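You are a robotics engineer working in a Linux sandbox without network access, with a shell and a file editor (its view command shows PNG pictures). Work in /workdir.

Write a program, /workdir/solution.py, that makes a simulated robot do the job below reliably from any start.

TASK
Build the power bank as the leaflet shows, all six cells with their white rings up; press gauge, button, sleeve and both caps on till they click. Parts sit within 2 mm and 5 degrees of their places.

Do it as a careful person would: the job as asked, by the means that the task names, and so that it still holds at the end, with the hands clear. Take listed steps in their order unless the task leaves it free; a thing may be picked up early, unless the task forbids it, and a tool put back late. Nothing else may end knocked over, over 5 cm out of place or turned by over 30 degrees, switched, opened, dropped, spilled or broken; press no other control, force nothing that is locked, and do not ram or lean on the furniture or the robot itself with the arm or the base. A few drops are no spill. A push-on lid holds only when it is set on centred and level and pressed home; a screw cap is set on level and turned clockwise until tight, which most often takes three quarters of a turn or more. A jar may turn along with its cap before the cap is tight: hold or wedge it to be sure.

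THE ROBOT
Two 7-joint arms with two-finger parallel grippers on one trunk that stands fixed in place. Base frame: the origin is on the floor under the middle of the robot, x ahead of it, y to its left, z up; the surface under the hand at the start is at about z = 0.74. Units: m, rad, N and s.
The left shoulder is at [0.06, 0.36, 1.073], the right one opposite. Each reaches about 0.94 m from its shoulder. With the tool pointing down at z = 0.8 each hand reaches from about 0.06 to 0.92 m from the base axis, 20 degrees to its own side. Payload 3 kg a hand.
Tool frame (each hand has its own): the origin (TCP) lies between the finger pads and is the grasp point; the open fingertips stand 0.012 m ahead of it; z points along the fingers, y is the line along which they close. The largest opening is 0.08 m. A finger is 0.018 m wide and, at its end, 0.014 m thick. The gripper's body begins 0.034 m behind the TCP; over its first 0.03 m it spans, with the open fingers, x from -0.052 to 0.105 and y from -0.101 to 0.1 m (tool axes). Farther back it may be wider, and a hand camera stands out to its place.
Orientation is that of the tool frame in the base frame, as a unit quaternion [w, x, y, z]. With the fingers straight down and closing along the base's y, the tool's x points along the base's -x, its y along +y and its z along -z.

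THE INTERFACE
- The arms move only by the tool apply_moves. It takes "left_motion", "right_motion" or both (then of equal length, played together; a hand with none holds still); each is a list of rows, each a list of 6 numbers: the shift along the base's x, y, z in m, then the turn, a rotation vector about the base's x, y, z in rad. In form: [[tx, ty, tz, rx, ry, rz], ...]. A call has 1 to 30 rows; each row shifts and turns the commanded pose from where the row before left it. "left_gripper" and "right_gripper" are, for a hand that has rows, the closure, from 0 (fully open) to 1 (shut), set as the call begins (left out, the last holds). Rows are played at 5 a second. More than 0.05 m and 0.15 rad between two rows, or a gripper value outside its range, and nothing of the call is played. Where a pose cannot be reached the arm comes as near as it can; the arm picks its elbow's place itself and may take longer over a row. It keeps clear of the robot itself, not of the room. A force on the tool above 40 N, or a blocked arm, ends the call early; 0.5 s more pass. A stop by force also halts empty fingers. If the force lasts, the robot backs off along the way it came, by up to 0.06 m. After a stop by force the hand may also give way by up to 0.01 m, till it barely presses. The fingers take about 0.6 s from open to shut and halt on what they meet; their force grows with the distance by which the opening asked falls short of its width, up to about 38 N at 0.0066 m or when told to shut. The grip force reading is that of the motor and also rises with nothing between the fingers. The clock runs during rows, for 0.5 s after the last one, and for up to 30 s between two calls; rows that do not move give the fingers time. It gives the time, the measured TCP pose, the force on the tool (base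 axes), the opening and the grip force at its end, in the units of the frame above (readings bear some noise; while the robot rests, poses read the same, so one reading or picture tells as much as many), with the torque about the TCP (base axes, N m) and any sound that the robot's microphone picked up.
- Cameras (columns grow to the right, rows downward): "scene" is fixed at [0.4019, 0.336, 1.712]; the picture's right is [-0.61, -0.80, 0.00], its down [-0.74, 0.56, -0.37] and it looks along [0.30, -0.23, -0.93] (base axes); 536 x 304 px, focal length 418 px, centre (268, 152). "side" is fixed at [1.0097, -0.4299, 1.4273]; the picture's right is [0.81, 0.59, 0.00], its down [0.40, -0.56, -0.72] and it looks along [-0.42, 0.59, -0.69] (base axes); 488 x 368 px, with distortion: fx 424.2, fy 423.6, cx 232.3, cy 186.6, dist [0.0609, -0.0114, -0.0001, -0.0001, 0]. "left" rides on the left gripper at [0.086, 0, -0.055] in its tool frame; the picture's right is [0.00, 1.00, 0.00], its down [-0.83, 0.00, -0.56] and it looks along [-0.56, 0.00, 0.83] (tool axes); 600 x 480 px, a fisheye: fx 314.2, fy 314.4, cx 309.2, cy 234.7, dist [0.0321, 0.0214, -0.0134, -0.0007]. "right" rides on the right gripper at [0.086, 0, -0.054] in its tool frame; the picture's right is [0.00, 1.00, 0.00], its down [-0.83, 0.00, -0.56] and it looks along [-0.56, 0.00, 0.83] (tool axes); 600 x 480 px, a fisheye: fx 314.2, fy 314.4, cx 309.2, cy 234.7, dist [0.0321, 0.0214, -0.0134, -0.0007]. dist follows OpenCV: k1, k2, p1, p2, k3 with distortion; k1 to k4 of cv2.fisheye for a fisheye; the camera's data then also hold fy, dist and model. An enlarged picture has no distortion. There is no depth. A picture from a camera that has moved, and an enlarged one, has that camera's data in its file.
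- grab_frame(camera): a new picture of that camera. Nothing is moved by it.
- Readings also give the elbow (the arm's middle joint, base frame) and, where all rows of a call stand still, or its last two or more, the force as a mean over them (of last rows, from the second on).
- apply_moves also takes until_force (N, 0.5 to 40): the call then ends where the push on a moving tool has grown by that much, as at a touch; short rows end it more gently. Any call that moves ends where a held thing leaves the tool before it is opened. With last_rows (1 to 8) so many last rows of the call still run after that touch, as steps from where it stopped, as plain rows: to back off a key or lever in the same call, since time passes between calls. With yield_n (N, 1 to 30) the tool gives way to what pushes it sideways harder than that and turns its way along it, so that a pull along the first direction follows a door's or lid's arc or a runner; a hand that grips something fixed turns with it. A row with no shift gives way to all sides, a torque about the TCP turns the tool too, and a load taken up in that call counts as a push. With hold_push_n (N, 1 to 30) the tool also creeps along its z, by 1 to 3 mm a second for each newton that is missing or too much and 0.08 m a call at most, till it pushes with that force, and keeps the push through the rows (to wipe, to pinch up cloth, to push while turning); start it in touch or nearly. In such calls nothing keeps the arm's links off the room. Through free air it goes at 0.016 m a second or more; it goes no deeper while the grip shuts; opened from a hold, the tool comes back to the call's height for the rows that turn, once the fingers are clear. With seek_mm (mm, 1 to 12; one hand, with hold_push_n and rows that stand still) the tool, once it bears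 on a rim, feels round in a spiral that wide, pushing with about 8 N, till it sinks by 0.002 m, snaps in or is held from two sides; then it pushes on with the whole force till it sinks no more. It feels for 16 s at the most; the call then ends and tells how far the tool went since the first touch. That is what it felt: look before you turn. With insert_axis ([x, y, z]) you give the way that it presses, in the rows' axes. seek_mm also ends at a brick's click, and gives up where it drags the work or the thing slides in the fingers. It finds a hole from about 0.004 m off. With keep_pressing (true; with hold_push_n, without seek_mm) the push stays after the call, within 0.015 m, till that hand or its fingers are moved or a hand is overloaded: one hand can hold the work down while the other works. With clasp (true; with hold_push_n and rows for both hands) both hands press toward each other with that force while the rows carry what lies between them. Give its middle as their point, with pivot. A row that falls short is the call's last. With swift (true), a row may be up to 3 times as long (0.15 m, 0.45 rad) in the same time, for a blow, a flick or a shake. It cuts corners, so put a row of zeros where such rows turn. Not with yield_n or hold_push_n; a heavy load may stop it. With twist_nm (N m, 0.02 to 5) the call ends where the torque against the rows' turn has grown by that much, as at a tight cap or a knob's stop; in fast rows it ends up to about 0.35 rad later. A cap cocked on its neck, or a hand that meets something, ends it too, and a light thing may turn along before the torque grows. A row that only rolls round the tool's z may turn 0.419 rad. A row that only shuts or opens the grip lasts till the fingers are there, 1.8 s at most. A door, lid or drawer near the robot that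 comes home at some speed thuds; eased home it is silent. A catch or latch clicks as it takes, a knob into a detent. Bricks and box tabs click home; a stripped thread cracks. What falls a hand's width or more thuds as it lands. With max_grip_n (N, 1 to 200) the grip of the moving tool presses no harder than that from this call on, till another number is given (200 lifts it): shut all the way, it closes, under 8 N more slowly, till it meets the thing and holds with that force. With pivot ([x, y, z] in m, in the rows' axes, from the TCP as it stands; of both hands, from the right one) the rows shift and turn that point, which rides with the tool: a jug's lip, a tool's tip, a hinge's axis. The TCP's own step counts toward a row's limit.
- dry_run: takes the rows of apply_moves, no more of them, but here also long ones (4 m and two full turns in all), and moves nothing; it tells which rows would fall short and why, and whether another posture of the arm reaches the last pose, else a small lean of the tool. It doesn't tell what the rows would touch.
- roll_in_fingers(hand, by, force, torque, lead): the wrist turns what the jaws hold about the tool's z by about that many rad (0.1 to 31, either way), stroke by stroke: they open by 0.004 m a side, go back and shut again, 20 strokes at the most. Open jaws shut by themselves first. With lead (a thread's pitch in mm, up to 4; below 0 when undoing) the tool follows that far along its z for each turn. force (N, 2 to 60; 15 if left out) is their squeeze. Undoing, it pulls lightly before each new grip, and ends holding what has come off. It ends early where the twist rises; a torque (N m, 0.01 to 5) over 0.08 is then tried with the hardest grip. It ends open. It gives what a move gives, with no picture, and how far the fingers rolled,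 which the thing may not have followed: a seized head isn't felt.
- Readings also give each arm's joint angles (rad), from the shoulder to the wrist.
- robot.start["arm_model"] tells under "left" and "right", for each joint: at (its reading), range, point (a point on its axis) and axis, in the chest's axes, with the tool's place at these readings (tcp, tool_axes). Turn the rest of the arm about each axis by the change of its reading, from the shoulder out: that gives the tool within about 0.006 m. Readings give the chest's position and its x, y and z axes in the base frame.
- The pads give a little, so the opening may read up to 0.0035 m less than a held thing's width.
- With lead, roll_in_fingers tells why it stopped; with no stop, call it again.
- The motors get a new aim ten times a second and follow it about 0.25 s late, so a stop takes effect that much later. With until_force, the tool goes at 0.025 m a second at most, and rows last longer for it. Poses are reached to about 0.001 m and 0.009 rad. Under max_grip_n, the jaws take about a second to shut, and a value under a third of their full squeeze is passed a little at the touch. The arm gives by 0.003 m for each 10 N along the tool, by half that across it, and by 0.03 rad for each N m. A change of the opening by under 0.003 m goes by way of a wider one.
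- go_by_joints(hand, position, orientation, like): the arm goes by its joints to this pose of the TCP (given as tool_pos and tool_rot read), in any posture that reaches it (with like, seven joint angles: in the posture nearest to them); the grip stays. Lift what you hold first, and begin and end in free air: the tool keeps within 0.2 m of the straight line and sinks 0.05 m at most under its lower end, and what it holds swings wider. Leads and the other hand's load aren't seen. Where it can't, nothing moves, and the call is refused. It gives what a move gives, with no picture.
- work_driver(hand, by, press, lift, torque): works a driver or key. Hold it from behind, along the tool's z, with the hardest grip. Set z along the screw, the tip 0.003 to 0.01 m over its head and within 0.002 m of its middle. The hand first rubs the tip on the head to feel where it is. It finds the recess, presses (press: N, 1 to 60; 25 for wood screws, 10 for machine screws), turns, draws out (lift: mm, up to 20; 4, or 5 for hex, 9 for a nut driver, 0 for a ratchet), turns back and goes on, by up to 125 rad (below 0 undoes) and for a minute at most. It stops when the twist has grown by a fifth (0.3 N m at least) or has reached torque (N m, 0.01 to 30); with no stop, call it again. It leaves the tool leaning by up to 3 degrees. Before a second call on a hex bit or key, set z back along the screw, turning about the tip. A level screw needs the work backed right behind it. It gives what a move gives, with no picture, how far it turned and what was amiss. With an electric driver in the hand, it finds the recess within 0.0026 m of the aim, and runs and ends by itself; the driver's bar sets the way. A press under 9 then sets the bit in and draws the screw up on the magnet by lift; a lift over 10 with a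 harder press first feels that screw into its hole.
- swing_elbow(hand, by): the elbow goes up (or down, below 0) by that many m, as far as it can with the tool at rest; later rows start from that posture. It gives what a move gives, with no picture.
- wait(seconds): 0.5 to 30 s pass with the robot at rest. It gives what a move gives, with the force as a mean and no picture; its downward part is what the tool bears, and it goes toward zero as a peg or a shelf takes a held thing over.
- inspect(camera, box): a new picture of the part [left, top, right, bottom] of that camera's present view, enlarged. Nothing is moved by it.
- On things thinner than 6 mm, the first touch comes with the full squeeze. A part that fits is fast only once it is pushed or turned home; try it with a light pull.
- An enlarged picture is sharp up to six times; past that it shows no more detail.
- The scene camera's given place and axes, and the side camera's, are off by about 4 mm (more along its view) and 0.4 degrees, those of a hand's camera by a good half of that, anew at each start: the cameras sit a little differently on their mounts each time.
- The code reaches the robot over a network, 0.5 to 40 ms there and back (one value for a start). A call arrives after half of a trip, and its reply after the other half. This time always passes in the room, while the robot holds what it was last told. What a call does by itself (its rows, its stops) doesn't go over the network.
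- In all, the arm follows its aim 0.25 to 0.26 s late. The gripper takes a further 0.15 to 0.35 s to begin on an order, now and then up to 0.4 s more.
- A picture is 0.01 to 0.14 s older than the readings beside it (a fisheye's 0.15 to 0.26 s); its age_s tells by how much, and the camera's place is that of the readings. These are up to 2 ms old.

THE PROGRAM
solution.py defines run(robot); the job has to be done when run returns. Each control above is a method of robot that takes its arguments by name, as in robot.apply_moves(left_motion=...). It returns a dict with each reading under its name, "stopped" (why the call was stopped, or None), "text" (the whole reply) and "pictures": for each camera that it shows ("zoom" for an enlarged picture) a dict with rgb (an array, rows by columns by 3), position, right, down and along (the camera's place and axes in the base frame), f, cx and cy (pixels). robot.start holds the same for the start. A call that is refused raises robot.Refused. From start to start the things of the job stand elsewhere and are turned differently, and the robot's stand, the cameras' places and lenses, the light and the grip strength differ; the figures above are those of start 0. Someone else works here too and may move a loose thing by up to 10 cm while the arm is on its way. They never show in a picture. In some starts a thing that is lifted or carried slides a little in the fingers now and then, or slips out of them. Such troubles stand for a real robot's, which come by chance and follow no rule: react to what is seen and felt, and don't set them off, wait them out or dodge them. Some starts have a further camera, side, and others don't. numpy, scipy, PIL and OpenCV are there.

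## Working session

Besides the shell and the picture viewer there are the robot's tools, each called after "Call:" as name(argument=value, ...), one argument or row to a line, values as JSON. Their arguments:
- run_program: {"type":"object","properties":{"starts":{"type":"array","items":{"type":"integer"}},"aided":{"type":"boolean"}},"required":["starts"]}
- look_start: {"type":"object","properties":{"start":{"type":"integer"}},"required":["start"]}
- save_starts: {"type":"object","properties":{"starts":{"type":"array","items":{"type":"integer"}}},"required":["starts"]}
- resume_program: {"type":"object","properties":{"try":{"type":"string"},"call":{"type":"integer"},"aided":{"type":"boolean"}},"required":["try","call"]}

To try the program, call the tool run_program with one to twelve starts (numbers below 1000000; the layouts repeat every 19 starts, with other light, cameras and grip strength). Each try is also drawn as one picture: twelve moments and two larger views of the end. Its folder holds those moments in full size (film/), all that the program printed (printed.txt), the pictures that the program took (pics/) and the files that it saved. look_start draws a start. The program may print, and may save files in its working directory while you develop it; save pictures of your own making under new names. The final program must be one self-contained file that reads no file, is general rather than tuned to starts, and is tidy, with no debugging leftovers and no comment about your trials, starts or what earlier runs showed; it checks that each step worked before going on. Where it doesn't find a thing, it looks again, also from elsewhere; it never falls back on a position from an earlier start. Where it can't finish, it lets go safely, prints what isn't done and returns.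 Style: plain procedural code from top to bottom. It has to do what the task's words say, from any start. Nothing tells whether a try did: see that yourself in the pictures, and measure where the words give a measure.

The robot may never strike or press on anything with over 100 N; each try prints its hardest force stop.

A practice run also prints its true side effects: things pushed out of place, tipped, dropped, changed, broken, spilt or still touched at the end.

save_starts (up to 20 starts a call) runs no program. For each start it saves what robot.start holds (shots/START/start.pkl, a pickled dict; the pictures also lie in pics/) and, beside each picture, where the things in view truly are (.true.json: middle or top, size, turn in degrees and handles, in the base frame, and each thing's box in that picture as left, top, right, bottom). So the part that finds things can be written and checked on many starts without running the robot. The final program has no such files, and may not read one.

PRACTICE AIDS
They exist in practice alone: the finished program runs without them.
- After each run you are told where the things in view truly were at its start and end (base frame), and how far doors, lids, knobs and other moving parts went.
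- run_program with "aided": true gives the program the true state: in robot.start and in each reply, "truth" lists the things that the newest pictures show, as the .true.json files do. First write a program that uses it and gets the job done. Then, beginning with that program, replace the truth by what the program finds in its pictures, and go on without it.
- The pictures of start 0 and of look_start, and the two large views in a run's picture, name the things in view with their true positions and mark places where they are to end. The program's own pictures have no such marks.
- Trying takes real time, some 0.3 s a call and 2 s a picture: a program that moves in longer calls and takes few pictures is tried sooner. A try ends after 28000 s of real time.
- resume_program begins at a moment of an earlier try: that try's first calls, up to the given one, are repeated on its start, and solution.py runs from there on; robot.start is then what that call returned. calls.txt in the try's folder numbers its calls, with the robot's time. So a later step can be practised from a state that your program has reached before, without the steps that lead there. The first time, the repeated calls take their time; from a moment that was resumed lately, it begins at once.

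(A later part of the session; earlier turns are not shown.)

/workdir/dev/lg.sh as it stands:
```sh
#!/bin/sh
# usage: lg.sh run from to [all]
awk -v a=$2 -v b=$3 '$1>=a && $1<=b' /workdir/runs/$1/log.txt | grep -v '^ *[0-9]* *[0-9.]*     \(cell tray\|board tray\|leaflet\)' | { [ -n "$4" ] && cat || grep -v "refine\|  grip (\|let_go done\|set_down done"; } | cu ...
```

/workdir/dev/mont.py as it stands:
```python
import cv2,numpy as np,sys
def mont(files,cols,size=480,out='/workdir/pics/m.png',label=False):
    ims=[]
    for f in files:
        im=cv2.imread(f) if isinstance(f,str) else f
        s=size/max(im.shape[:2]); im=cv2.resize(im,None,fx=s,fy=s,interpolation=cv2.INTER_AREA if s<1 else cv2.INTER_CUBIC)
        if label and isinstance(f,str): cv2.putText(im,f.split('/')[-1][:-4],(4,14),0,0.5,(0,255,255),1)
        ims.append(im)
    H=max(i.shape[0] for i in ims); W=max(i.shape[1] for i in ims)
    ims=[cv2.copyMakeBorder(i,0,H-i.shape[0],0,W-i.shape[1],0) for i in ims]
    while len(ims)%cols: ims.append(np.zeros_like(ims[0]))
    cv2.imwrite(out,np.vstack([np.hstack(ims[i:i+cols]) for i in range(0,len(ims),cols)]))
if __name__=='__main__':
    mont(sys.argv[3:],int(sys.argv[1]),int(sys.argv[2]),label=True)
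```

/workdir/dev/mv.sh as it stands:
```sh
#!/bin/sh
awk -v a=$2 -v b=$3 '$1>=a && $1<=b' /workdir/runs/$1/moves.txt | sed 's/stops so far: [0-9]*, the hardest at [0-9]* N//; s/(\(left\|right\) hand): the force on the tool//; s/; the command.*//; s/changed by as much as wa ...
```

```bash
cd /workdir; W=150 dev/mv.sh 030_start41 12 30; ls runs/030_start41/v | head -30 | tr '\n' ' '; W=170 dev/lg.sh 030_start41 140 240 | grep -v "PLAN" | head -40
```

```text
  14   22.7 l move<travel<take 7 (791.10 148.40 774.00) yaw 170.40 tilt 15.10 F [ 0.5 -0.2  0.5] gap 60.0/0 q0.2 
  16   25.1 l move<take 7 (792.30 147.30 759.90) yaw 170.51 tilt 14.66 F [ 0.6 -0.6  0.1] gap 60.0/0 q0.2 
  17   26.0 l settle<take 2 (792.10 147.60 759.00) yaw 170.40 tilt 15.10 F [-0.8 -0.2  0.2] gap 60.0/0 q0.2 
  18   26.9 l settle<take 2 (792.20 149.10 757.40) yaw 170.40 tilt 15.10 F [ 0.3 -1.2 -0.2] gap 60.0/0 q0.3 
  19   28.8 l take 5 (792.20 148.90 757.40) yaw 170.40 tilt 14.78 F [ 0.  -0.7  0. ] gap 51.1/25 q0.2 
  20   30.3 l move<take 5 (792.40 148.90 768.70) yaw 170.51 tilt 14.77 F [ 0.  -0.8 -0.4] gap 51.1/25 q0.2 
  21   31.5 l move<travel<set_down 3 (792.90 147.70 776.30) yaw 170.51 tilt 14.77 F [-0.9 -0.2  0. ] gap 51.1/24 q0.2 
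  22   35.1 l move<travel<set_down 15 (725.70 -48.70 782.20) yaw 150.30 tilt 14.95 F [-0.1  0.5 -0.1] gap 46.9/24 q0.4 heard: thud, thud, thud, thud
  24   36.9 l move<set_down 5 (724.80 -43.20 786.00) yaw 146.50 tilt 33.49 F [ 0.  -0.5  0.3] gap 46.9/24 q0.5 
  25   38.6 l lower<set_down 6 (725.20 -43.00 769.00) yaw 146.50 tilt 33.49 F [-0.2  0.9  0.9] gap 46.9/25 q0.5 
  26   41.3 l lower<set_down 11 (725.90 -41.90 762.70) yaw 146.50 tilt 33.49 F [ 0.3 -0.1  0.4] gap 46.9/24 q0.5 
  27   43.2 l let_go<set_down 5 (725.90 -41.90 762.80) yaw 146.50 tilt 33.49 F [ 0.2 -0.8 -0.1] gap 62.8/0 q0.5 
  28   44.5 l move<let_go<set_down 4 (725.30 -43.30 777.00) yaw 146.50 tilt 33.49 F [ 0.  -0.7  0.8] gap 62.8/0 q0.5 
  29   45.8 l move<travel<go_over 3 (724.90 -43.30 785.70) yaw 146.50 tilt 33.49 F [ 0.5 -0.3  0.1] gap 62.8/0 q0.4 
  30   47.7 l move<travel<go_over 7 (639.40 11.70 828.80) yaw 146.61 tilt 33.56 F [0.  0.3 1.3] gap 62.8/0 q0.5 
0002_examine_foot.jpg 0003_examine_foot.jpg 0005_examine_foot.jpg 0006_examine_foot.jpg 0011_examine_foot.jpg 0015_take_foot.jpg 0023_examine_foot.jpg 0031_examine_foot.jpg 0040_examine_foot.jpg 0045_take_foot.jpg 0057_examine_foot.jpg 0066_examine_foot.jpg 0070_take_foot.jpg 0078_examine_foot.jpg 0086_examine_foot.jpg 0090_take_foot.jpg 0099_examine_foot.jpg 0107_examine_foot.jpg 0111_take_foot.jpg 0119_examine_foot.jpg 0128_examine_foot.jpg 0133_take_foot.jpg 0144_examine_foot.jpg 0152_examine_foot.jpg 0156_take_foot.jpg 0221_examine_foot.jpg 0225_take_foot.jpg 0277_examine_foot.jpg 0281_take_foot.jpg 0288_examine_foot.jpg  141  196.9 TAKE foot (731.89 -49.10 754.65) yaw 120.14 tilt 4.01 err [ 1.   0.2 -0.4] yaw 0.1 T4   0.6s
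 152  211.6 EXAMINE foot (732.19 -48.06 742.82) yaw 119.77 tilt 10.79 err [ 1.8 -0.8 -0.3] yaw -0.2 T4   0.2s
 163  227.6 TAKE foot (728.73 -49.68 757.08) yaw 122.35 tilt 0.05 err [ 0.7 -0.7  2.1] yaw 0.3 T4 flat  0.5s
 165  233.1   TROUBLE in set_down the foot is not between the fingers
 165  233.1 >> Trouble with the foot: the foot is not between the fingers.
 168  239.7 clear_hands done 
 181  256.9   unwind done 
 216  291.2 SURVEY 47s 19
 216  291.2     sleeve (612.52 127.57 739.99) yaw 176.37 tilt 0.00 1.05
 216  291.2     cell (684.19 153.82 740.00) yaw 32.16 tilt 0.01 1.15
 216  291.2     cell (883.90 451.74 740.00) yaw -0.06 tilt 0.00 1.08
 216  291.2     cell (707.39 494.62 740.00) yaw -12.20 tilt 0.01 0.99
 216  291.2     cell (553.01 338.82 740.00) yaw -6.54 tilt 0.00 0.99
 216  291.2     cell (606.52 197.20 740.00) yaw 20.48 tilt 0.01 0.85
 216  291.2     cell (557.52 238.17 740.00) yaw 2.89 tilt 0.01 0.76
 216  291.2     red (585.02 479.27 742.41) yaw 34.65 tilt 3.82 0.84
 216  291.2     blue (650.45 -269.22 754.11) yaw 100.17 tilt 10.82 0.60
 216  291.2     yellow (585.77 -48.98 754.42) yaw 61.83 tilt 0.07 0.82
 216  291.2     green (785.40 254.71 754.01) yaw 90.09 tilt 0.00 1.11
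 216  291.2     grey (762.45 464.54 743.17) yaw 5.82 tilt 5.44 0.50
 216  291.2     foot (730.09 -49.35 742.92) yaw 17.06 tilt 3.03 0.44
 216  291.2     top cap (498.92 -180.94 746.05) yaw 97.93 tilt 0.76 0.37
 216  291.2     gauge (766.91 -116.33 740.83) yaw 63.31 tilt 98.32 0.40
 216  291.2     dust cap (848.46 68.58 740.00) yaw 99.97 tilt 0.00 0.42
 216  291.2 ==== STEP 0 foot real 582
 221  327.0 EXAMINE foot (730.48 -49.80 741.64) yaw 16.08 tilt 7.53 err [ 0.6 -0.2 -1.4] yaw 0.1 T4   0.2s
 226  333.4   TROUBLE in take the left arm was stopped: stopped in row 9 (left hand): the force on the tool changed by as much as was asked; the commanded pose now lies o
 226  333.4 TAKE foot (732.90 -50.60 738.97) yaw 18.86 tilt 10.25 err [ 2.6 -0.8 -5.1] yaw 1.9 T6   0.5s
 226  333.4 >> Trouble with the foot: the left arm was stopped: stopped in row 9 (left hand): the force on the tool changed by as much as was asked; the commanded pose no
 228  339.5 clear_hands done 
```

View /workdir/runs/030_start41/film.png

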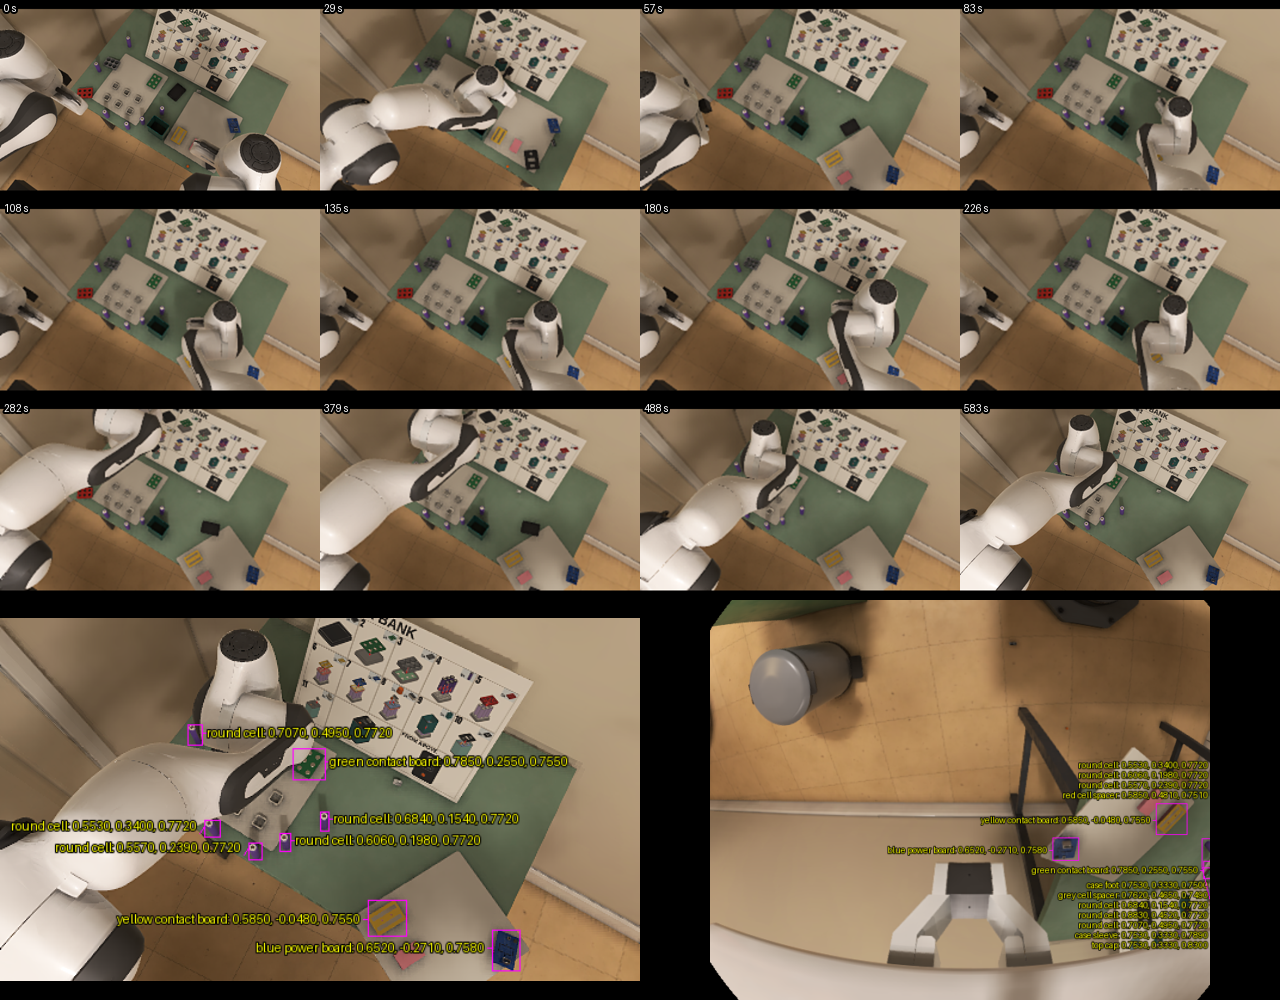

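```bash
cd /workdir; python3 dev/mont.py 3 420 runs/030_start41/v/0011_examine_foot.jpg runs/030_start41/v/0015_take_foot.jpg runs/030_start41/v/0023_examine_foot.jpg runs/030_start41/film/*0[01]*.png 2>&1 | tail -1; ls runs/030_start41/film; W=260 dev/lg.sh 030_start41 6 12
```

```text
00_0s.png
01_29s.png
02_57s.png
03_83s.png
04_108s.png
05_135s.png
06_180s.png
07_226s.png
08_282s.png
09_379s.png
10_488s.png
11_583s.png
   6    6.3 ==== STEP 0 foot real 22
   6    6.3 PLAN foot : foot left stage cost 1.6 from (797.13 148.66 740.00) yaw 80.28 tilt 0.00 to (731.25 -48.75 745.00) yaw 60.00 tilt 0.00 w 48 m 0.006 tool (792.22 149.50 757.83) yaw 170.28 tilt 15.00 4.4s
  11   18.9 EXAMINE foot (797.33 148.02 739.99) yaw 80.36 tilt 0.00 err [ 0.3 -1.  -0. ] yaw 0.4 T0 flat  0.2s
  11   18.9 PLAN foot : foot left stage cost 1.6 from (797.33 148.02 739.99) yaw 80.36 tilt 0.00 to (731.25 -48.75 745.00) yaw 60.00 tilt 0.00 w 48 m 0.006 tool (792.42 148.85 757.83) yaw 170.36 tilt 15.00 1.5s
```

View /workdir/pics/m.png

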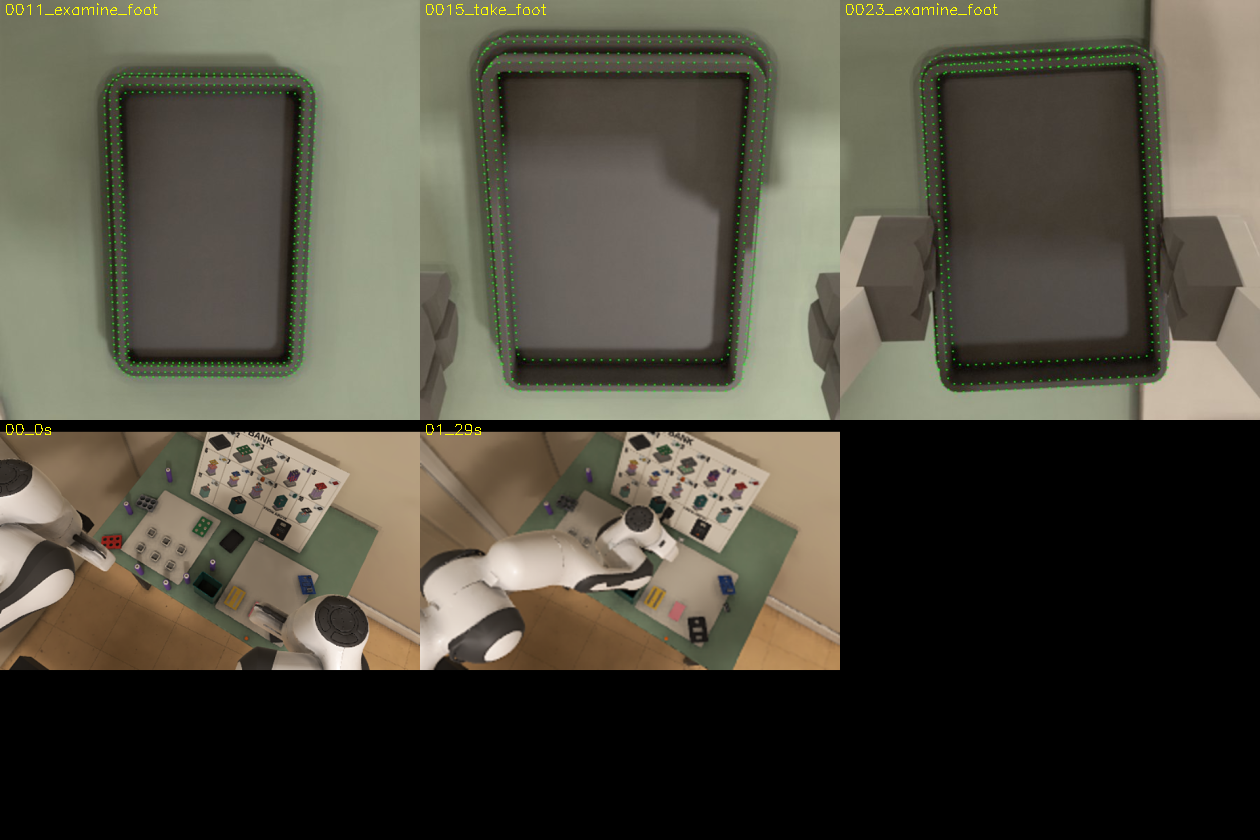

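```bash
cd /workdir; cat src/p6_plan.py
```

```text
# ---------------------------------------------------------------- planning how to take a thing and where to put it

def sides(width, length, height):
    return [(0, y, height, 90, width) for y in (0, -18, 18)] + [(0, 0, height, 0, length)]


# Where each part can be pinched: the point, the yaw of the fingers (0: closing along its y), and its width there.
PINCHES = {
    "foot": sides(48, 69, 7), "green": sides(44, 65, 1), "grey": sides(44, 65, 6), "red": sides(44, 65, 5),
    "yellow": sides(43, 64, 1), "top cap": sides(52.2, 73.2, 5), "sleeve": sides(52.3, 73.3, 72) + [(0, 0, 40, 90, 52.3)],
    "cell": [(0, 0, height, 0, 18.3) for height in (10, 32, 55)],
    "blue": [(0, 23, 8, 90, 15.4), (0, 23, 8, 0, 8), (0, 0, 1, 90, 43)],
    "gauge": [(0, 0, 5, 90, 26), (0, 0, 5, 0, 12)],
    "button": [(0, 0, 5, 0, 10)],
    "dust cap": [(0, 0, 13, 90, 12), (0, 0, 13, 0, 4), (0, 0, 8, 90, 19), (0, 0, 8, 0, 12)],
}
# The tilts (degrees) at which a part can be let go: from those up to 45 it falls upright, at the others it lies.
RELEASES = {"cell": (0, 90), "sleeve": (0, 15, 90), "gauge": (0, 15, 30, 90, 118), "button": (0, 15, 28, 90, 118),
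            "dust cap": (0, 7, 62, 90, 117)}
HALF_TURN = pose(rotation=yawed(np.pi))
PAD_POINTS = grid(np.arange(-8.25, 9, 1.5), [0], np.arange(-3.75, 12, 1.5)) * MM
TIGHT, ROOMY, PASSING = 3 * MM, 6 * MM, 13 * MM


def is_round(thing):
    return KINDS[thing["name"]][1] == 0


def loose_things():
    return [thing for thing in without(STATE["things"], *STATE["stack"]) if thing["name"] not in SQUARELY]


def upright_grip(x, y, tips, yaw, width, cost=0.0):
    """A grip from above: the tool's pose in the part's frame, with the fingertips at that height."""
    frame = pose(np.array([x, y, tips + 12]) * MM, yawed(np.radians(yaw)) @ DOWN)
    return {"tool": frame, "centre": frame[:3, 3], "width": width * MM, "cost": cost}


@lru_cache(maxsize=None)
def pinches_of(name):
    """All grips at a part's pinches, leaning or not, that get enough of it between the pads, grouped by their direction."""
    shape, groups = SHAPES[name], []
    points = some(shape["cloud"], 400)
    offsets = grid(np.arange(-8, 9, 2), [0], np.arange(-14, -3, 0.75)) * MM
    for *centre, yaw, width in PINCHES[name]:
        for lean in np.arange(48) * np.pi / 24:
            rotation = yawed(np.radians(yaw)) @ turn([0, lean, 0]) @ DOWN
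            places = np.array(centre) * MM + offsets @ rotation.T
            pads = places[:, None] + (PAD_POINTS + [0, (width / 2 - 0.6) * MM, 0]) @ rotation.T
            area = 2.25 * np.sum(stuff(shape, pads) > 0, 1)
            room = box_distance(gripper_boxes((width + 2) * MM), (points - places[:, None]) @ rotation).min(1)
            costs = 1.4 - np.sqrt(np.minimum(area / 150, 1)) + 20 * np.abs(offsets[:, 0]) + (width > 62) + norm(np.array(centre[:2])) / 60
            fine = (area > 8) & (room > 0.4 * MM)
            groups.append((np.array(centre) * MM, width * MM, rotation, places[fine], offsets[fine, 0], costs[fine]))
    return groups


def leaning_grips(thing, upward):
    """Grips that keep the fingers off the table, both as the thing lies and with that direction of it up.

    For each direction these are the best grip, the best that clears a tray's edge, and those set off to either side.
    """
    ups, grips = np.array([thing["pose"][2, :3], upward]), []
    floors = (thing["shape"]["cloud"] @ ups.T).min(0)
    for centre, width, rotation, places, offsets, costs in pinches_of(thing["name"]):
        if (ups @ rotation[:, 2]).max() < -0.17 and len(places):
            tips = grid([-9, 9], np.array([-1, 1]) * (width / MM / 2 + 17), [12]) * MM @ rotation.T
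            clearance = ((places[:, None] + tips) @ ups.T - floors).min(1)
            costs = costs - np.minimum(clearance.min(1) / (6 * MM), 0.4)
            choices = [(clearance.min(1) > 0.45 * MM) & (clearance[:, 0] > rise) & side
                       for rise in (0, 5.6 * MM) for side in (True, offsets < -3 * MM, offsets > 3 * MM)]
            grips += [{"tool": pose(places[best], rotation), "centre": centre, "width": width, "cost": costs[best]}
                      for best in {np.argmin(costs + 9 * ~choice) for choice in choices if choice.any()}]
    return grips


def opening_for(width, margin):
    return min(0.08, width + 2 * margin)


@lru_cache(maxsize=200)
def gripper_points(width, margin):
    """Points on the gripper, open for that width, and on the way that its fingers close; each with the room it needs."""
    boxes, points = gripper_boxes(opening_for(width, margin)), []
    boxes[:3, 0, 1] = width / 2
    for number, (low, high) in enumerate(boxes):
        box = grid(*[np.linspace(a, b, int((b - a) / (5 * MM if number < 2 else 14 * MM)) + 2) for a, b in zip(low, high)])
        box = box[((box == low) | (box == high)).any(1)]
        room = np.full((len(box), 1), 0.35 * MM if number == 0 else 1.2 * margin)
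        points += [np.c_[box, room], np.c_[box * [1, -1, 1], room]]
    return np.vstack(points)


def headroom(heights, frames, points):
    """For each tool pose, how far the points stay over the heights, beyond the room that they need."""
    if len(frames) > 400:
        return np.r_[headroom(heights, frames[:400], points), headroom(heights, frames[400:], points)]
    placed = frames[:, :3].astype(np.float32) @ np.r_[points[:, :3].T, np.ones((1, len(points)))].astype(np.float32)
    return (placed[:, 2] - points[:, 3] - heights_at(heights, placed.swapaxes(1, 2))).min(1)


def wrist_room(hand, frames, maps):
    points = wrist_points(hand, frames)
    return (points[..., 2] - WRIST_RADIUS - heights_at(maps["wrist"], points)).min(1)


def tray_corners():
    return np.vstack([corners(thing) for thing in STATE["things"] if "tray" in thing["name"]])


def obstacles(things):
    """Maps of the heights over which the fingers, with either margin, and the wrist have to stay."""
    heights = ground(things)
    maps = {margin: widened(heights, spread) for margin, spread in ((TIGHT, TIGHT / 2), (ROOMY, ROOMY), (PASSING, PASSING))}
    heights[:ground_cells(tray_corners() - 0.07)[:, 0].min()] = 0
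    return maps | dict(wrist=cv2.dilate(heights, np.ones((round(2 * WRIST_RADIUS / GROUND_PITCH) + 1,) * 2)))


def pose_costs(hand, frames, width, maps):
    """How awkward each tool pose is, infinite where it is out of reach or the gripper would hit something.

    Also gives the margin by which the fingers may open there.
    """
    costs = np.maximum(strain(hand, frames), strain(hand, frames + pose([0, 0, 0.07]) - np.eye(4)))
    fine, margins = np.isfinite(costs) & (wrist_room(hand, frames, maps) > 0), np.zeros(len(frames))
    sight = np.c_[np.linspace([25, 0, -3], [86, 0, -70], 8) * MM, np.zeros(8)]
    for margin, extra in ((TIGHT, sight[:0]), (ROOMY, sight)):
        for points in (gripper_points(width, margin)[::23], np.vstack([gripper_points(width, margin), extra])):
            fine[fine] = headroom(maps[margin], frames[fine], points) > 0
        margins[fine] = margin
    outward = unit((frames[:, :3, 3] - SHOULDER[hand]) * [1, 1, 0])
    costs += 3 * (1 + frames[:, 2, 2]) + (margins < ROOMY) + 0.1 * np.sum(frames[:, :3, 0] * outward, 1)
    for failed_hand, failed, weight in STATE["failures"]:
        alike = (norm(frames[:, :3, 3] - failed[:3, 3]) < 0.02) & (np.sum(frames[:, :3, :3] * failed[:3, :3], (1, 2)) > 2.8)
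        costs += weight * alike * (hand == failed_hand)
    return np.where(margins > 0, costs, np.inf), margins


def picks(thing, grips, maps, twists=(0,)):
    """The ways to take a thing with one of the grips, the best first.

    The fingers may come down turned against a standing thing: by one of the twists, or by any angle if it is round.
    """
    standing, found = abs(thing["pose"][2, 2]) > 0.95, []
    angles = np.array([0] if not standing else np.arange(24) * np.pi / 12 if is_round(thing) else twists)
    askew, turns = (angles != 0) & (not is_round(thing)), np.array([pose(rotation=yawed(angle)) for angle in angles])
    for width in {grip["width"] for grip in grips}:
        group = [dict(grip, tool=grip["tool"] @ flip) for grip in grips if grip["width"] == width for flip in (np.eye(4), HALF_TURN)]
        axes = [pose(grip["centre"] * (not is_round(thing))) for grip in group]
        spins = np.array([axis @ turns @ inverse(axis) for axis in axes])
        frames = thing["pose"] @ spins @ np.array([grip["tool"] for grip in group])[:, None]
        for hand in HANDS:
            costs, margins = [each.reshape(len(group), -1) for each in pose_costs(hand, frames.reshape(-1, 4, 4), width, maps)]
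            costs[:, askew] += np.where((margins[:, askew] == ROOMY) & (width < 0.06), 1.5, np.inf)
            found += [{"thing": thing, "hand": hand, "grip": grip, "spin": spins[row, best], "margin": margins[row, best],
                       "cost": costs[row, best] + grip["cost"] + 0.2 * (hand != STATE["hand"])}
                      for row, (grip, best) in enumerate(zip(group, costs.argmin(1))) if np.isfinite(costs[row, best])]
    return sorted(found, key=lambda pick: pick["cost"])


def transfers(ways, goals, goal_costs, maps):
    """The ways to take a thing, each completed by those of the goals that it can be brought to, the best first."""
    plans = []
    for pick in ways:
        if len(plans) < 150 and len(goals):
            costs, margins = pose_costs(pick["hand"], goals @ pick["grip"]["tool"], pick["grip"]["width"], maps)
            costs += goal_costs + pick["cost"]
            plans += [dict(pick, goal=goals[best], put_margin=margins[best], cost=costs[best])
                      for best in np.argsort(costs)[:10] if np.isfinite(costs[best])]
    return sorted(plans, key=lambda plan: plan["cost"])


def member(name):
    return next(thing for thing in STATE["stack"] if thing["name"] == name)


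def insertions(step, thing, things, base=None):
    """The ways to take a thing from where it lies straight to its seat."""
    if tilt_of(thing["pose"]) > 0.35 or "seats" not in step:
        return []
    base, others = base or member(step["base"]), without(things, thing)
    goals = base["pose"] @ step["seats"]
    if thing["name"] == "top cap":
        goals = goals[goals[:, :3, 1] @ member("blue")["pose"][:3, 1] > 0]
    plans = transfers(picks(thing, step["grips"], obstacles(others)), goals, 0, obstacles(without(others, *STATE["stack"])))
    return [dict(plan, seat=inverse(base["pose"]) @ plan["goal"]) for plan in plans]


def distances_from(mask):
    return cv2.distanceTransform((~mask).astype(np.uint8), cv2.DIST_L2, 5) * GROUND_PITCH


def free_places(thing, upward, things, keep_from):
    """Poses, with that direction of the thing up, on free and flat places that both arms reach well; and their costs."""
    heights, lying = ground(without(things, thing)), resting(thing["name"], turn(swing(upward, UP)), 0)
    outline, highs = np.vstack([cloud(lying)[::3], corners(lying)]) * [1, 1, 0], widened(heights, 4.5 * MM)
    hull = cv2.convexHull(ground_cells(tray_corners())[:, ::-1].astype(np.int32))
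    area = cv2.fillConvexPoly(np.zeros(GROUND_SIZE, np.uint8), hull, 1)
    free = distances_from((widened(heights, GROUND_PITCH) > heights + MM) | (heights > TABLE_Z + 6 * MM) | (area == 0))
    places = (grid(*map(np.arange, GROUND_SIZE)).reshape(*GROUND_SIZE, 2) + 0.5) * GROUND_PITCH + GROUND_LOW
    reach = np.maximum(*[norm(places - SHOULDER[hand][:2]) for hand in HANDS])
    costs = 12 * np.maximum(reach - 0.72, 0) + 15 * np.maximum(norm(outline).max() + 0.03 - free, 0) \
        + 10 * np.maximum(0.125 - distances_from(heights > TABLE_Z + 0.035), 0)
    for point, distance in keep_from + [(place, 0.05) for name, place in STATE["mistakes"] if name == "place"]:
        costs += 60 * np.maximum(distance - norm(places - point[:2]), 0)
    costs[free < np.ptp(outline[:, :2], axis=0).min() / 2] = np.inf
    goals, goal_costs = [], []
    for number in range(24):
        cell = np.unravel_index(costs.argmin(), GROUND_SIZE)
        for yaw in (np.arange(12) + number % 2 / 2) * np.pi / 6 if np.isfinite(costs[cell]) and len(goals) < 100 else []:
            frame = pose([*places[cell], heights[cell]], yawed(yaw))
            if heights_at(highs, out_of(frame, outline)).max() < heights_at(heights, out_of(frame, outline)).min() + MM:
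                goals.append(frame @ lying["pose"])
                goal_costs.append(costs[cell])
        costs[norm(places - places[cell]) < 0.03 + len(goals) * 0.4 * MM] = np.inf
    return np.array(goals), np.array(goal_costs)


def releases(thing):
    return RELEASES.get(thing["name"], (0, 15, 30, 45))[:None if tilt_of(thing["pose"]) > 0.15 else 1]


def stagings(thing, things, tilt, keep_from):
    """The ways to set a thing down on a free place with that tilt (degrees), the best first."""
    up, plans, maps = thing["pose"][2, :3], [], obstacles(without(things, thing))
    for way in [unit(up * [1, 1, 0])] if up[2] > -0.94 or not tilt else np.vstack([np.eye(3)[:2], -np.eye(3)[:2]]):
        upward = np.sin(np.radians(tilt)) * way + np.cos(np.radians(tilt)) * UP
        ways = picks(thing, leaning_grips(thing, upward), maps, (0, -0.3, 0.3))
        plans += transfers(ways, *free_places(thing, upward, things, keep_from), maps) if ways else []
    return sorted(plans, key=lambda plan: plan["cost"])


def settled(thing, frame):
    """The thing as it comes to rest when it is let go in that pose."""
    thing = dict(thing, pose=frame)
    if tilt_of(frame) > 0.8:
        return thing
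    return dict(thing, pose=pose([*middle(thing)[:2], cloud(thing)[:, 2].min()], yawed(yaw_of(frame))))


def distinct(plans, weight):
    """The first of these plans for each goal; a turn counts with that weight against a shift."""
    kept = []
    for plan in plans:
        if all(norm(((plan["goal"] - each["goal"]) * [weight, weight, weight, 1]).ravel()) > 0.03 for each in kept):
            kept.append(plan)
    return kept


def step_nearer(step, thing, things, tilts):
    """A transfer to a free place after which the thing can go to its seat, or at least lies nearer to upright."""
    others, now = without(things, thing), np.degrees(tilt_of(thing["pose"]))
    keep_from = room_for_later_parts(things) if "next" in step else []
    for tilt in tilts:
        plans = distinct(stagings(thing, things, tilt, keep_from), 0.1)[:12]
        for plan in plans:
            later = settled(thing, plan["goal"])
            if tilt > 45:
                leads_on = tilt < now - 20 or step_nearer(step, later, others, [each for each in tilts if each < tilt - 20])
            elif "next" in step:
                leads_on = plan["cost"] < plans[0]["cost"] + 1.5 and any(
                    insertions(step["next"], each, others, later) for each in others if each["name"] == step["next"]["name"])
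            else:
                leads_on = insertions(step, later, others)
            if leads_on:
                return plan
        if plans and tilt <= 45 and "next" in step:
            return plans[0]
    return None


def points_over(upper, lower):
    points = cloud(upper)
    over = (stuff(lower["shape"], into(lower["pose"], points[:, None] - np.arange(1, 60)[:, None] * 0.8 * MM * UP)) > 0).any(1)
    return np.sum(over & (points[:, 2] > heights_at(ground([lower]), points) - MM))


def is_covered(thing, things):
    """Whether another loose thing lies on or over this one."""
    return any(points_over(each, thing) > max(12, points_over(thing, each))
               for each in without(things, thing, *STATE["stack"]) if each["name"] not in SQUARELY
               and norm(middle(each) - middle(thing)) < each["shape"]["radius"] + thing["shape"]["radius"])


def room_for_later_parts(things):
    """Places, each with a distance, from which the power bank has to keep for the hand to get at the later parts."""
    places = [(middle(thing), 0.09) for thing in things if thing["name"] not in (*SQUARELY, "foot", "green", "grey", "cell")]
    return places + [(out_of(thing["pose"], np.array([0, y, 0])), distance) for thing in things if thing["name"] == "yellow"
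                     for y, distance in ((-0.075, 0.095), (-0.04, 0.1), (0, 0.115), (0.04, 0.1), (0.075, 0.095))]


def plan_among(step, targets, things):
    """The best next transfer of one of the targets, if these were all the things: to its seat, or else nearer to that."""
    targets = [thing for thing in targets if not is_covered(thing, things)]
    seatings = [plan for thing in targets for plan in insertions(step, thing, things)[:1]]
    for thing in sorted(targets, key=lambda each: -tilt_of(each["pose"])):
        tilts = releases(thing) if not seatings else [0] if tilt_of(thing["pose"]) > 0.35 else []
        plan = step_nearer(step, thing, things, tilts)
        if plan:
            return plan
    return min(seatings, key=lambda plan: plan["cost"] - 0.5 * ("views" in plan["thing"]), default=None)


def clearing(step, targets):
    """A transfer of a thing that is in the way of the targets or of their seat, to where it no longer is; or None."""
    things, places = STATE["things"], np.array([middle(thing) for thing in targets + STATE["stack"][:1]])
    in_the_way = sorted(without(loose_things(), targets[0]),
                        key=lambda thing: norm(places - middle(thing)).min() - 2 * cloud(thing)[:, 2].max())[:6]
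    if not plan_among(step, targets, without(things, *in_the_way)):
        return None
    for thing in in_the_way[::-1]:
        if len(in_the_way) > 1 and plan_among(step, targets, without(things, *without(in_the_way, thing))):
            in_the_way = without(in_the_way, thing)
    for thing in [each for each in in_the_way if not is_covered(each, things)]:
        keep_from = [(place, 0.11 + thing["shape"]["radius"]) for place in places]
        for tilt in releases(thing):
            for plan in distinct(stagings(thing, things, tilt, keep_from), 0.01)[:4]:
                if plan_among(step, targets, without(things, *in_the_way) + [settled(thing, plan["goal"])]):
                    return plan
    return None


def next_transfer(step, targets):
    """The next transfer for a step: of one of the targets, or else of a thing that is in the way; or None."""
    for thing in loose_things():
        if is_round(thing) and abs(thing["pose"][2, 2]) <= 0.95:
            thing["pose"] = thing["pose"] @ pose(rotation=yawed(np.arctan2(thing["pose"][2, 1], thing["pose"][2, 0])))
        if thing["name"] == "sleeve" and thing["pose"][2, 2] < -0.5:
            thing["pose"] = turned_over(thing, (180, 0, 0))
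    return plan_among(step, targets, STATE["things"]) or clearing(step, targets)
```

```bash
cd /workdir; for s in 50 51 52 53 55 56 57 59 62 63; do echo "== $s"; grep -n "yellow" runs/028_start$s/log.txt | grep -v "PLAN\|^[0-9]*: *[0-9]* *[0-9.]*     " | cut -d: -f2- | cut -c1-150 | head -9; done
```

```text
== 50
 369  543.1 ==== STEP 10 yellow real 1293
 394  588.2   refine yellow [394] NEAR s=0.99 n=389 (634.11 45.62 753.68) yaw 90.05 tilt 0.20
 394  588.2   refine yellow [394] LEVEL s=0.99 n=385 (634.10 45.68 754.00) yaw 90.07 tilt 0.00
 394  588.2 EXAMINE yellow (634.10 45.68 754.00) yaw 90.07 tilt 0.00 err [-0.9  0.7 -0.4] yaw 0.1 T0 flat  0.2s
 398  590.5   refine yellow [394, 398] NEAR s=0.93 n=770 (634.03 45.68 754.04) yaw 90.03 tilt 0.24
 398  590.5   refine yellow [394, 398] LEVEL s=0.92 n=770 (634.02 45.66 754.01) yaw 90.07 tilt 0.01
 398  590.5   refine yellow [398] STEADY s=0.97 n=386 (633.91 45.51 753.92) yaw 90.06 tilt 0.04
 403  599.1 TAKE yellow (635.50 45.32 765.42) yaw 90.40 tilt 0.04 err [0.5 0.3 0. ] yaw 0.4 T0 flat  0.4s
 406  605.2   AIM yellow (675.62 -89.02 925.97) yaw 179.33 tilt 0.11 err [ 0.6 -0.  -0.4] yaw 0.3 T0 flat  0.4s
== 51
 503  747.9 ==== STEP 10 yellow real 1624
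 507  751.9   refine yellow [507] NEAR s=0.99 n=416 (635.13 44.92 754.40) yaw 90.17 tilt 0.37
 507  751.9   refine yellow [507] LEVEL s=0.99 n=410 (635.17 44.92 754.01) yaw 90.16 tilt 0.00
 507  751.9 EXAMINE yellow (635.17 44.92 754.01) yaw 90.16 tilt 0.00 err [ 0.2 -0.1 -0.4] yaw 0.2 T0 flat  0.2s
 511  754.4   refine yellow [507, 511] NEAR s=0.90 n=799 (635.12 44.93 754.50) yaw 90.16 tilt 0.11
 511  754.4   refine yellow [507, 511] LEVEL s=0.82 n=790 (635.22 44.94 754.03) yaw 90.18 tilt 0.01
 511  754.4   refine yellow [511] STEADY s=0.83 n=380 (635.49 44.95 754.18) yaw 90.18 tilt 0.07
 515  762.2 TAKE yellow (635.39 45.12 765.28) yaw 89.89 tilt 0.14 err [ 0.4  0.1 -0.1] yaw -0.1 T0 flat  0.4s
 518  768.0   AIM yellow (810.73 139.56 921.94) yaw 75.20 tilt 0.52 err [-0.3 -0.4  0.5] yaw 0.2 T1 flat  0.4s
== 52
 450  663.9 ==== STEP 10 yellow real 1702
 455  674.8   refine yellow [455] NEAR s=1.00 n=416 (635.30 94.64 754.45) yaw 90.15 tilt 0.41
 455  674.8   refine yellow [455] LEVEL s=0.99 n=410 (635.35 94.64 754.00) yaw 90.15 tilt 0.00
 455  674.8 EXAMINE yellow (635.35 94.64 754.00) yaw 90.15 tilt 0.00 err [ 0.3 -0.4 -0.4] yaw 0.2 T0 flat  0.2s
 459  677.2   refine yellow [455, 459] NEAR s=0.91 n=799 (635.32 94.68 754.39) yaw 90.15 tilt 0.25
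 459  677.2   refine yellow [455, 459] LEVEL s=0.85 n=790 (635.39 94.68 754.02) yaw 90.14 tilt 0.01
 459  677.2   refine yellow [459] STEADY s=0.89 n=380 (635.66 94.73 754.06) yaw 90.15 tilt 0.01
 464  685.8 TAKE yellow (635.86 94.36 765.76) yaw 90.23 tilt 0.23 err [-0.1  0.4 -0.6] yaw 0.2 T1 flat  0.4s
 467  691.5   AIM yellow (761.41 -34.64 926.39) yaw 90.19 tilt 0.70 err [ 0.4 -0.6 -0. ] yaw 0.2 T1 flat  0.4s
== 53
 454  641.8 ==== STEP 10 yellow real 1451
 460  653.0   refine yellow [460] NEAR s=0.99 n=389 (635.10 44.50 754.54) yaw 89.98 tilt 0.21
 460  653.0   refine yellow [460] LEVEL s=0.94 n=385 (635.10 44.60 754.02) yaw 89.99 tilt 0.00
 460  653.0 EXAMINE yellow (635.10 44.60 754.02) yaw 89.99 tilt 0.00 err [ 0.1 -0.4 -0.4] yaw -0.0 T0 flat  0.2s
 464  655.4   refine yellow [460, 464] NEAR s=0.87 n=770 (635.09 44.56 754.21) yaw 89.99 tilt 0.31
 464  655.4   refine yellow [460, 464] LEVEL s=0.81 n=770 (635.09 44.62 754.04) yaw 89.99 tilt 0.00
 464  655.4   refine yellow [464] STEADY s=0.83 n=386 (635.07 44.80 754.00) yaw 89.99 tilt 0.07
 468  663.1 TAKE yellow (633.67 43.90 765.90) yaw 90.00 tilt 0.18 err [-0.3 -0.1  0.5] yaw 0.0 T0 flat  0.5s
 471  668.5   AIM yellow (633.18 187.80 919.31) yaw 89.43 tilt 0.47 err [ 0.2 -0.2 -0.1] yaw 0.4 T0 flat  0.4s
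== 55
 371  531.9 ==== STEP 10 yellow real 1262
 397  569.6   refine yellow [397] NEAR s=1.00 n=410 (635.28 144.74 754.26) yaw 90.05 tilt 0.23
 397  569.6   refine yellow [397] LEVEL s=0.99 n=410 (635.31 144.74 754.02) yaw 90.05 tilt 0.00
 397  569.6 EXAMINE yellow (635.31 144.74 754.02) yaw 90.05 tilt 0.00 err [ 0.3 -0.3 -0.4] yaw 0.0 T0 flat  0.2s
 401  572.1   refine yellow [397, 401] NEAR s=0.80 n=799 (635.27 144.86 754.34) yaw 90.06 tilt 0.44
 401  572.1   refine yellow [397, 401] LEVEL s=0.76 n=790 (635.36 144.85 754.03) yaw 90.03 tilt 0.01
 401  572.1   refine yellow [401] STEADY s=0.92 n=380 (635.49 145.02 754.14) yaw 90.04 tilt 0.09
 407  581.6 TAKE yellow (635.68 146.18 766.34) yaw 90.34 tilt 0.14 err [ 0.7  0.2 -0.1] yaw -0.7 T1 flat  0.4s
 415  593.2   AIM yellow (710.15 14.10 831.28) yaw 60.81 tilt 0.06 err [ 0.2  0.1 -0.1] yaw -0.2 T0 flat  1.3s
== 56
 350  476.0 ==== STEP 10 yellow real 1132
 354  479.8   refine yellow [354] NEAR s=0.99 n=410 (647.48 39.35 754.21) yaw 87.43 tilt 0.25
 354  479.8   refine yellow [354] LEVEL s=0.99 n=410 (647.50 39.35 754.00) yaw 87.43 tilt 0.00
 354  479.8 EXAMINE yellow (647.50 39.35 754.00) yaw 87.43 tilt 0.00 err [ 0.5  0.4 -0.4] yaw 0.4 T0 flat  0.2s
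 358  482.2   refine yellow [354, 358] NEAR s=0.87 n=790 (647.48 39.40 754.08) yaw 87.43 tilt 0.09
 358  482.2   refine yellow [354, 358] LEVEL s=0.87 n=790 (647.51 39.40 754.01) yaw 87.43 tilt 0.01
 358  482.2   refine yellow [358] STEADY s=0.85 n=380 (647.50 39.45 754.04) yaw 87.43 tilt 0.04
 363  490.9 TAKE yellow (647.48 40.59 765.94) yaw 87.59 tilt 0.12 err [0.5 0.6 0.5] yaw 0.6 T0 flat  0.4s
 366  496.7   AIM yellow (818.62 121.48 921.77) yaw 59.40 tilt 0.07 err [-0.4  0.5  0.4] yaw 0.4 T0 flat  0.4s
== 57
 407  624.3 ==== STEP 10 yellow real 1399
 411  628.3   refine yellow [411] NEAR s=0.98 n=416 (625.15 51.61 754.59) yaw 90.25 tilt 0.26
 411  628.3   refine yellow [411] LEVEL s=0.97 n=410 (625.21 51.62 754.00) yaw 90.25 tilt 0.01
 411  628.3 EXAMINE yellow (625.21 51.62 754.00) yaw 90.25 tilt 0.01 err [ 0.2 -0.4 -0.4] yaw 0.2 T0 flat  0.1s
 415  630.6   refine yellow [411, 415] NEAR s=0.89 n=799 (625.17 51.67 754.39) yaw 90.25 tilt 0.23
 415  630.6   refine yellow [411, 415] LEVEL s=0.82 n=790 (625.29 51.68 754.03) yaw 90.25 tilt 0.01
 415  630.6   refine yellow [415] STEADY s=0.91 n=380 (625.49 51.74 754.10) yaw 90.24 tilt 0.06
 419  637.2 TAKE yellow (625.69 51.56 766.10) yaw 90.23 tilt 0.24 err [ 0.7  0.6 -0.3] yaw 0.2 T0 flat  0.4s
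 427  648.3   AIM yellow (673.63 -90.50 830.96) yaw 60.53 tilt 0.06 err [ 0.6 -0.5 -0.4] yaw 0.5 T0 flat  1.3s
== 59
 386  558.5 ==== STEP 10 yellow real 1343
 390  564.8   refine yellow [390] NEAR s=0.99 n=416 (634.91 44.81 754.17) yaw 90.03 tilt 0.18
 390  564.8   refine yellow [390] LEVEL s=0.99 n=410 (634.92 44.80 754.01) yaw 90.03 tilt 0.00
 390  564.8 EXAMINE yellow (634.92 44.80 754.01) yaw 90.03 tilt 0.00 err [-0.1 -0.2 -0.4] yaw 0.0 T0 flat  0.2s
 394  567.1   refine yellow [390, 394] NEAR s=0.91 n=790 (634.92 44.82 754.22) yaw 90.02 tilt 0.17
 394  567.1   refine yellow [390, 394] LEVEL s=0.91 n=790 (634.97 44.82 754.02) yaw 90.02 tilt 0.00
 394  567.1   refine yellow [394] STEADY s=0.93 n=380 (635.25 44.84 754.00) yaw 90.02 tilt 0.01
 398  573.7 TAKE yellow (635.65 44.60 765.50) yaw 90.34 tilt 0.01 err [0.6 0.6 0.1] yaw 0.3 T0 flat  0.5s
 406  585.6   AIM yellow (631.18 -100.52 830.46) yaw -15.35 tilt 0.02 err [ 0.2 -1.5  0.1] yaw -0.3 T0 flat  1.3s
== 62
 835 1219.8 ==== STEP 10 yellow real 2665
 846 1249.4   EXAMINE yellow (636.20 44.24 754.03) yaw 89.86 tilt 0.01 err [ 0.2 -0.8 -0.4] yaw -0.1 T0 flat  0.2s
 871 1286.6   refine yellow [871] NEAR s=0.99 n=389 (637.28 44.42 754.61) yaw 90.17 tilt 0.19
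 871 1286.6   refine yellow [871] LEVEL s=0.97 n=385 (637.28 44.53 754.03) yaw 90.15 tilt 0.01
 871 1286.6 EXAMINE yellow (637.28 44.53 754.03) yaw 90.15 tilt 0.01 err [ 0.3  0.5 -0.4] yaw 0.1 T0 flat  0.2s
 875 1289.0   refine yellow [871, 875] NEAR s=0.89 n=777 (637.40 44.47 754.33) yaw 90.09 tilt 0.19
 875 1289.0   refine yellow [871, 875] LEVEL s=0.81 n=770 (637.39 44.57 754.07) yaw 90.15 tilt 0.02
 875 1289.0   refine yellow [875] STEADY s=0.90 n=386 (637.57 44.61 754.19) yaw 90.16 tilt 0.06
 880 1297.5 TAKE yellow (637.84 44.81 765.19) yaw 90.16 tilt 0.17 err [-0.2 -0.2 -0.2] yaw 0.2 T0 flat  0.4s
== 63
 445  644.0 ==== STEP 10 yellow real 1470
 473  686.9   refine yellow [473] NEAR s=0.99 n=389 (634.26 44.06 754.13) yaw 90.06 tilt 0.32
 473  686.9   refine yellow [473] LEVEL s=1.00 n=385 (634.25 44.04 754.02) yaw 90.08 tilt 0.00
 473  686.9 EXAMINE yellow (634.25 44.04 754.02) yaw 90.08 tilt 0.00 err [-0.8 -1.  -0.4] yaw 0.1 T0 flat  0.2s
 478  690.6   refine yellow [473, 478] NEAR s=0.93 n=770 (634.16 44.01 753.80) yaw 90.02 tilt 0.15
 478  690.6   refine yellow [473, 478] LEVEL s=0.87 n=770 (634.14 44.09 753.98) yaw 90.07 tilt 0.01
 478  690.6   refine yellow [478] STEADY s=0.96 n=386 (634.03 44.19 753.95) yaw 90.06 tilt 0.01
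 484  700.2 TAKE yellow (634.35 43.89 765.45) yaw 90.32 tilt 0.24 err [ 0.4 -1.1 -0.9] yaw 0.3 T0 flat  0.5s
 487  706.0   AIM yellow (711.04 -92.78 928.61) yaw 178.69 tilt 0.35 err [0.  0.2 0.2] yaw -0.3 T0 flat  0.4s
```

```bash
cd /workdir; W=200 dev/lg.sh 028_start53 460 472 all | cut -c1-230; W=140 dev/mv.sh 028_start53 463 471;  W=200 dev/lg.sh 028_start56 354 367 all | cut -c1-230 | grep "PLAN\|IN_GRIP\|SLID"; W=140 dev/mv.sh 028_start56 357 366
```

```text
 460  653.0   refine yellow [460] NEAR s=0.99 n=389 (635.10 44.50 754.54) yaw 89.98 tilt 0.21
 460  653.0   refine yellow [460] LEVEL s=0.94 n=385 (635.10 44.60 754.02) yaw 89.99 tilt 0.00
 460  653.0 EXAMINE yellow (635.10 44.60 754.02) yaw 89.99 tilt 0.00 err [ 0.1 -0.4 -0.4] yaw -0.0 T0 flat  0.2s
 460  653.0 PLAN yellow : yellow right seat cost 1.7 from (635.10 44.60 754.02) yaw 89.99 tilt 0.00 to (631.14 159.04 813.31) yaw 89.48 tilt 0.02 w 64 m 0.006 tool (635.10 44.60 766.42) yaw 89.99 tilt
 464  655.4   refine yellow [460, 464] NEAR s=0.87 n=770 (635.09 44.56 754.21) yaw 89.99 tilt 0.31
 464  655.4   refine yellow [460, 464] LEVEL s=0.81 n=770 (635.09 44.62 754.04) yaw 89.99 tilt 0.00
 464  655.4   refine yellow [464] STEADY s=0.83 n=386 (635.07 44.80 754.00) yaw 89.99 tilt 0.07
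 468  663.1 TAKE yellow (633.67 43.90 765.90) yaw 90.00 tilt 0.18 err [-0.3 -0.1  0.5] yaw 0.0 T0 flat  0.5s
 471  668.5       refine yellow [471]  s=0.62 n=358 (633.18 187.80 919.31) yaw 89.43 tilt 0.47
 471  668.5       refine yellow [471] SLID s=0.62 n=358 (633.18 187.80 919.30) yaw 89.43 tilt 0.47
 471  668.5     grip (-0.09 -0.06 10.28) yaw 0.07 tilt 0.25
 471  668.5     TROUBLE in aim the yellow has slid in the fingers
 471  668.5   AIM yellow (633.18 187.80 919.31) yaw 89.43 tilt 0.47 err [ 0.2 -0.2 -0.1] yaw 0.4 T0 flat  0.4s
 471  668.5   TROUBLE in insert the yellow has slid in the fingers
 471  668.5 INSERT yellow (633.18 187.80 919.31) yaw 89.43 tilt 0.47 err [ 0.2 -0.2 -0.1] yaw 0.4 T0 flat  0.4s
 471  668.5 >> Trouble with the yellow: the yellow has slid in the fingers.
 463  655.4 r move<travel<take 7 (634.10 45.90 776.80) yaw 90.00 tilt 0.36 F [ 0.3  0.  -0.1] gap 76.0/0 q0.5 
 465  657.6 r move<take 6 (634.80 45.40 767.80) yaw 90.00 tilt 0.16 F [0.5 0.6 0. ] gap 76.0/0 q0.5 
 466  659.7 r lower<take 8 (634.50 45.40 764.40) yaw 90.00 tilt 0.16 F [-0.1  0.2 -0.2] gap 76.0/0 q0.5 
 467  661.6 r take 5 (634.50 45.40 764.40) yaw 90.00 tilt 0.16 F [-0.7  1.   0.2] gap 62.8/37 q0.5 
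 468  663.1 r move<take 5 (633.70 44.50 776.30) yaw 90.00 tilt 0.16 F [ 0.1 -0.8  0.4] gap 62.8/37 q0.5 
 469  664.3 r move<travel<go_over<aim 3 (633.90 44.60 782.70) yaw 90.00 tilt 0.16 F [0.5 0.2 0.1] gap 62.8/37 q0.5 
 470  668.5 r move<travel<go_over<aim 18 (633.10 188.20 929.60) yaw 89.51 tilt 0.16 F [-0.4  0.3 -0.4] gap 62.8/37 q0.6 
 354  479.8 PLAN yellow : yellow left seat cost 0.3 from (647.50 39.35 754.00) yaw 87.43 tilt 0.00 to (776.90 144.75 813.42) yaw 59.31 tilt 0.10 w 43 m 0.006 tool (647.50 39.35 766.40) yaw -2.57 tilt 
 366  496.7       refine yellow [366] SLID s=0.58 n=351 (818.61 121.48 921.77) yaw 59.40 tilt 0.08
 357  482.2 l move<travel<take 7 (645.70 39.50 778.00) yaw -2.75 tilt 0.32 F [-0.3  0.6 -0.1] gap 55.8/0 q0.5 
 359  484.3 l move<take 6 (646.20 39.50 767.00) yaw -2.75 tilt 0.36 F [ 0.   0.2 -0.2] gap 55.8/0 q0.5 
 360  485.2 l settle<take 2 (647.60 39.80 767.20) yaw -2.75 tilt 0.36 F [-0.1  0.   0.4] gap 55.8/0 q0.5 
 361  487.3 l lower<take 8 (647.90 39.40 763.60) yaw -2.75 tilt 0.36 F [-0.2  0.1  0.2] gap 55.8/0 q0.5 
 362  489.4 l take 5 (647.70 39.10 763.70) yaw -2.41 tilt 0.26 F [-0.3  0.6  0.3] gap 41.9/44 q0.5 
 363  490.9 l move<take 5 (647.70 40.60 775.60) yaw -2.41 tilt 0.26 F [0.4 0.  0.2] gap 41.9/44 q0.5 
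 364  492.2 l move<travel<go_over<aim 3 (646.90 40.60 779.60) yaw -2.41 tilt 0.26 F [ 0.7 -0.4 -0.7] gap 41.9/44 q0.5 
 365  496.7 l move<travel<go_over<aim 20 (819.40 121.00 931.50) yaw -30.38 tilt 0.11 F [ 0.2 -0.2 -0.5] gap 41.9/44 q0.3 
```

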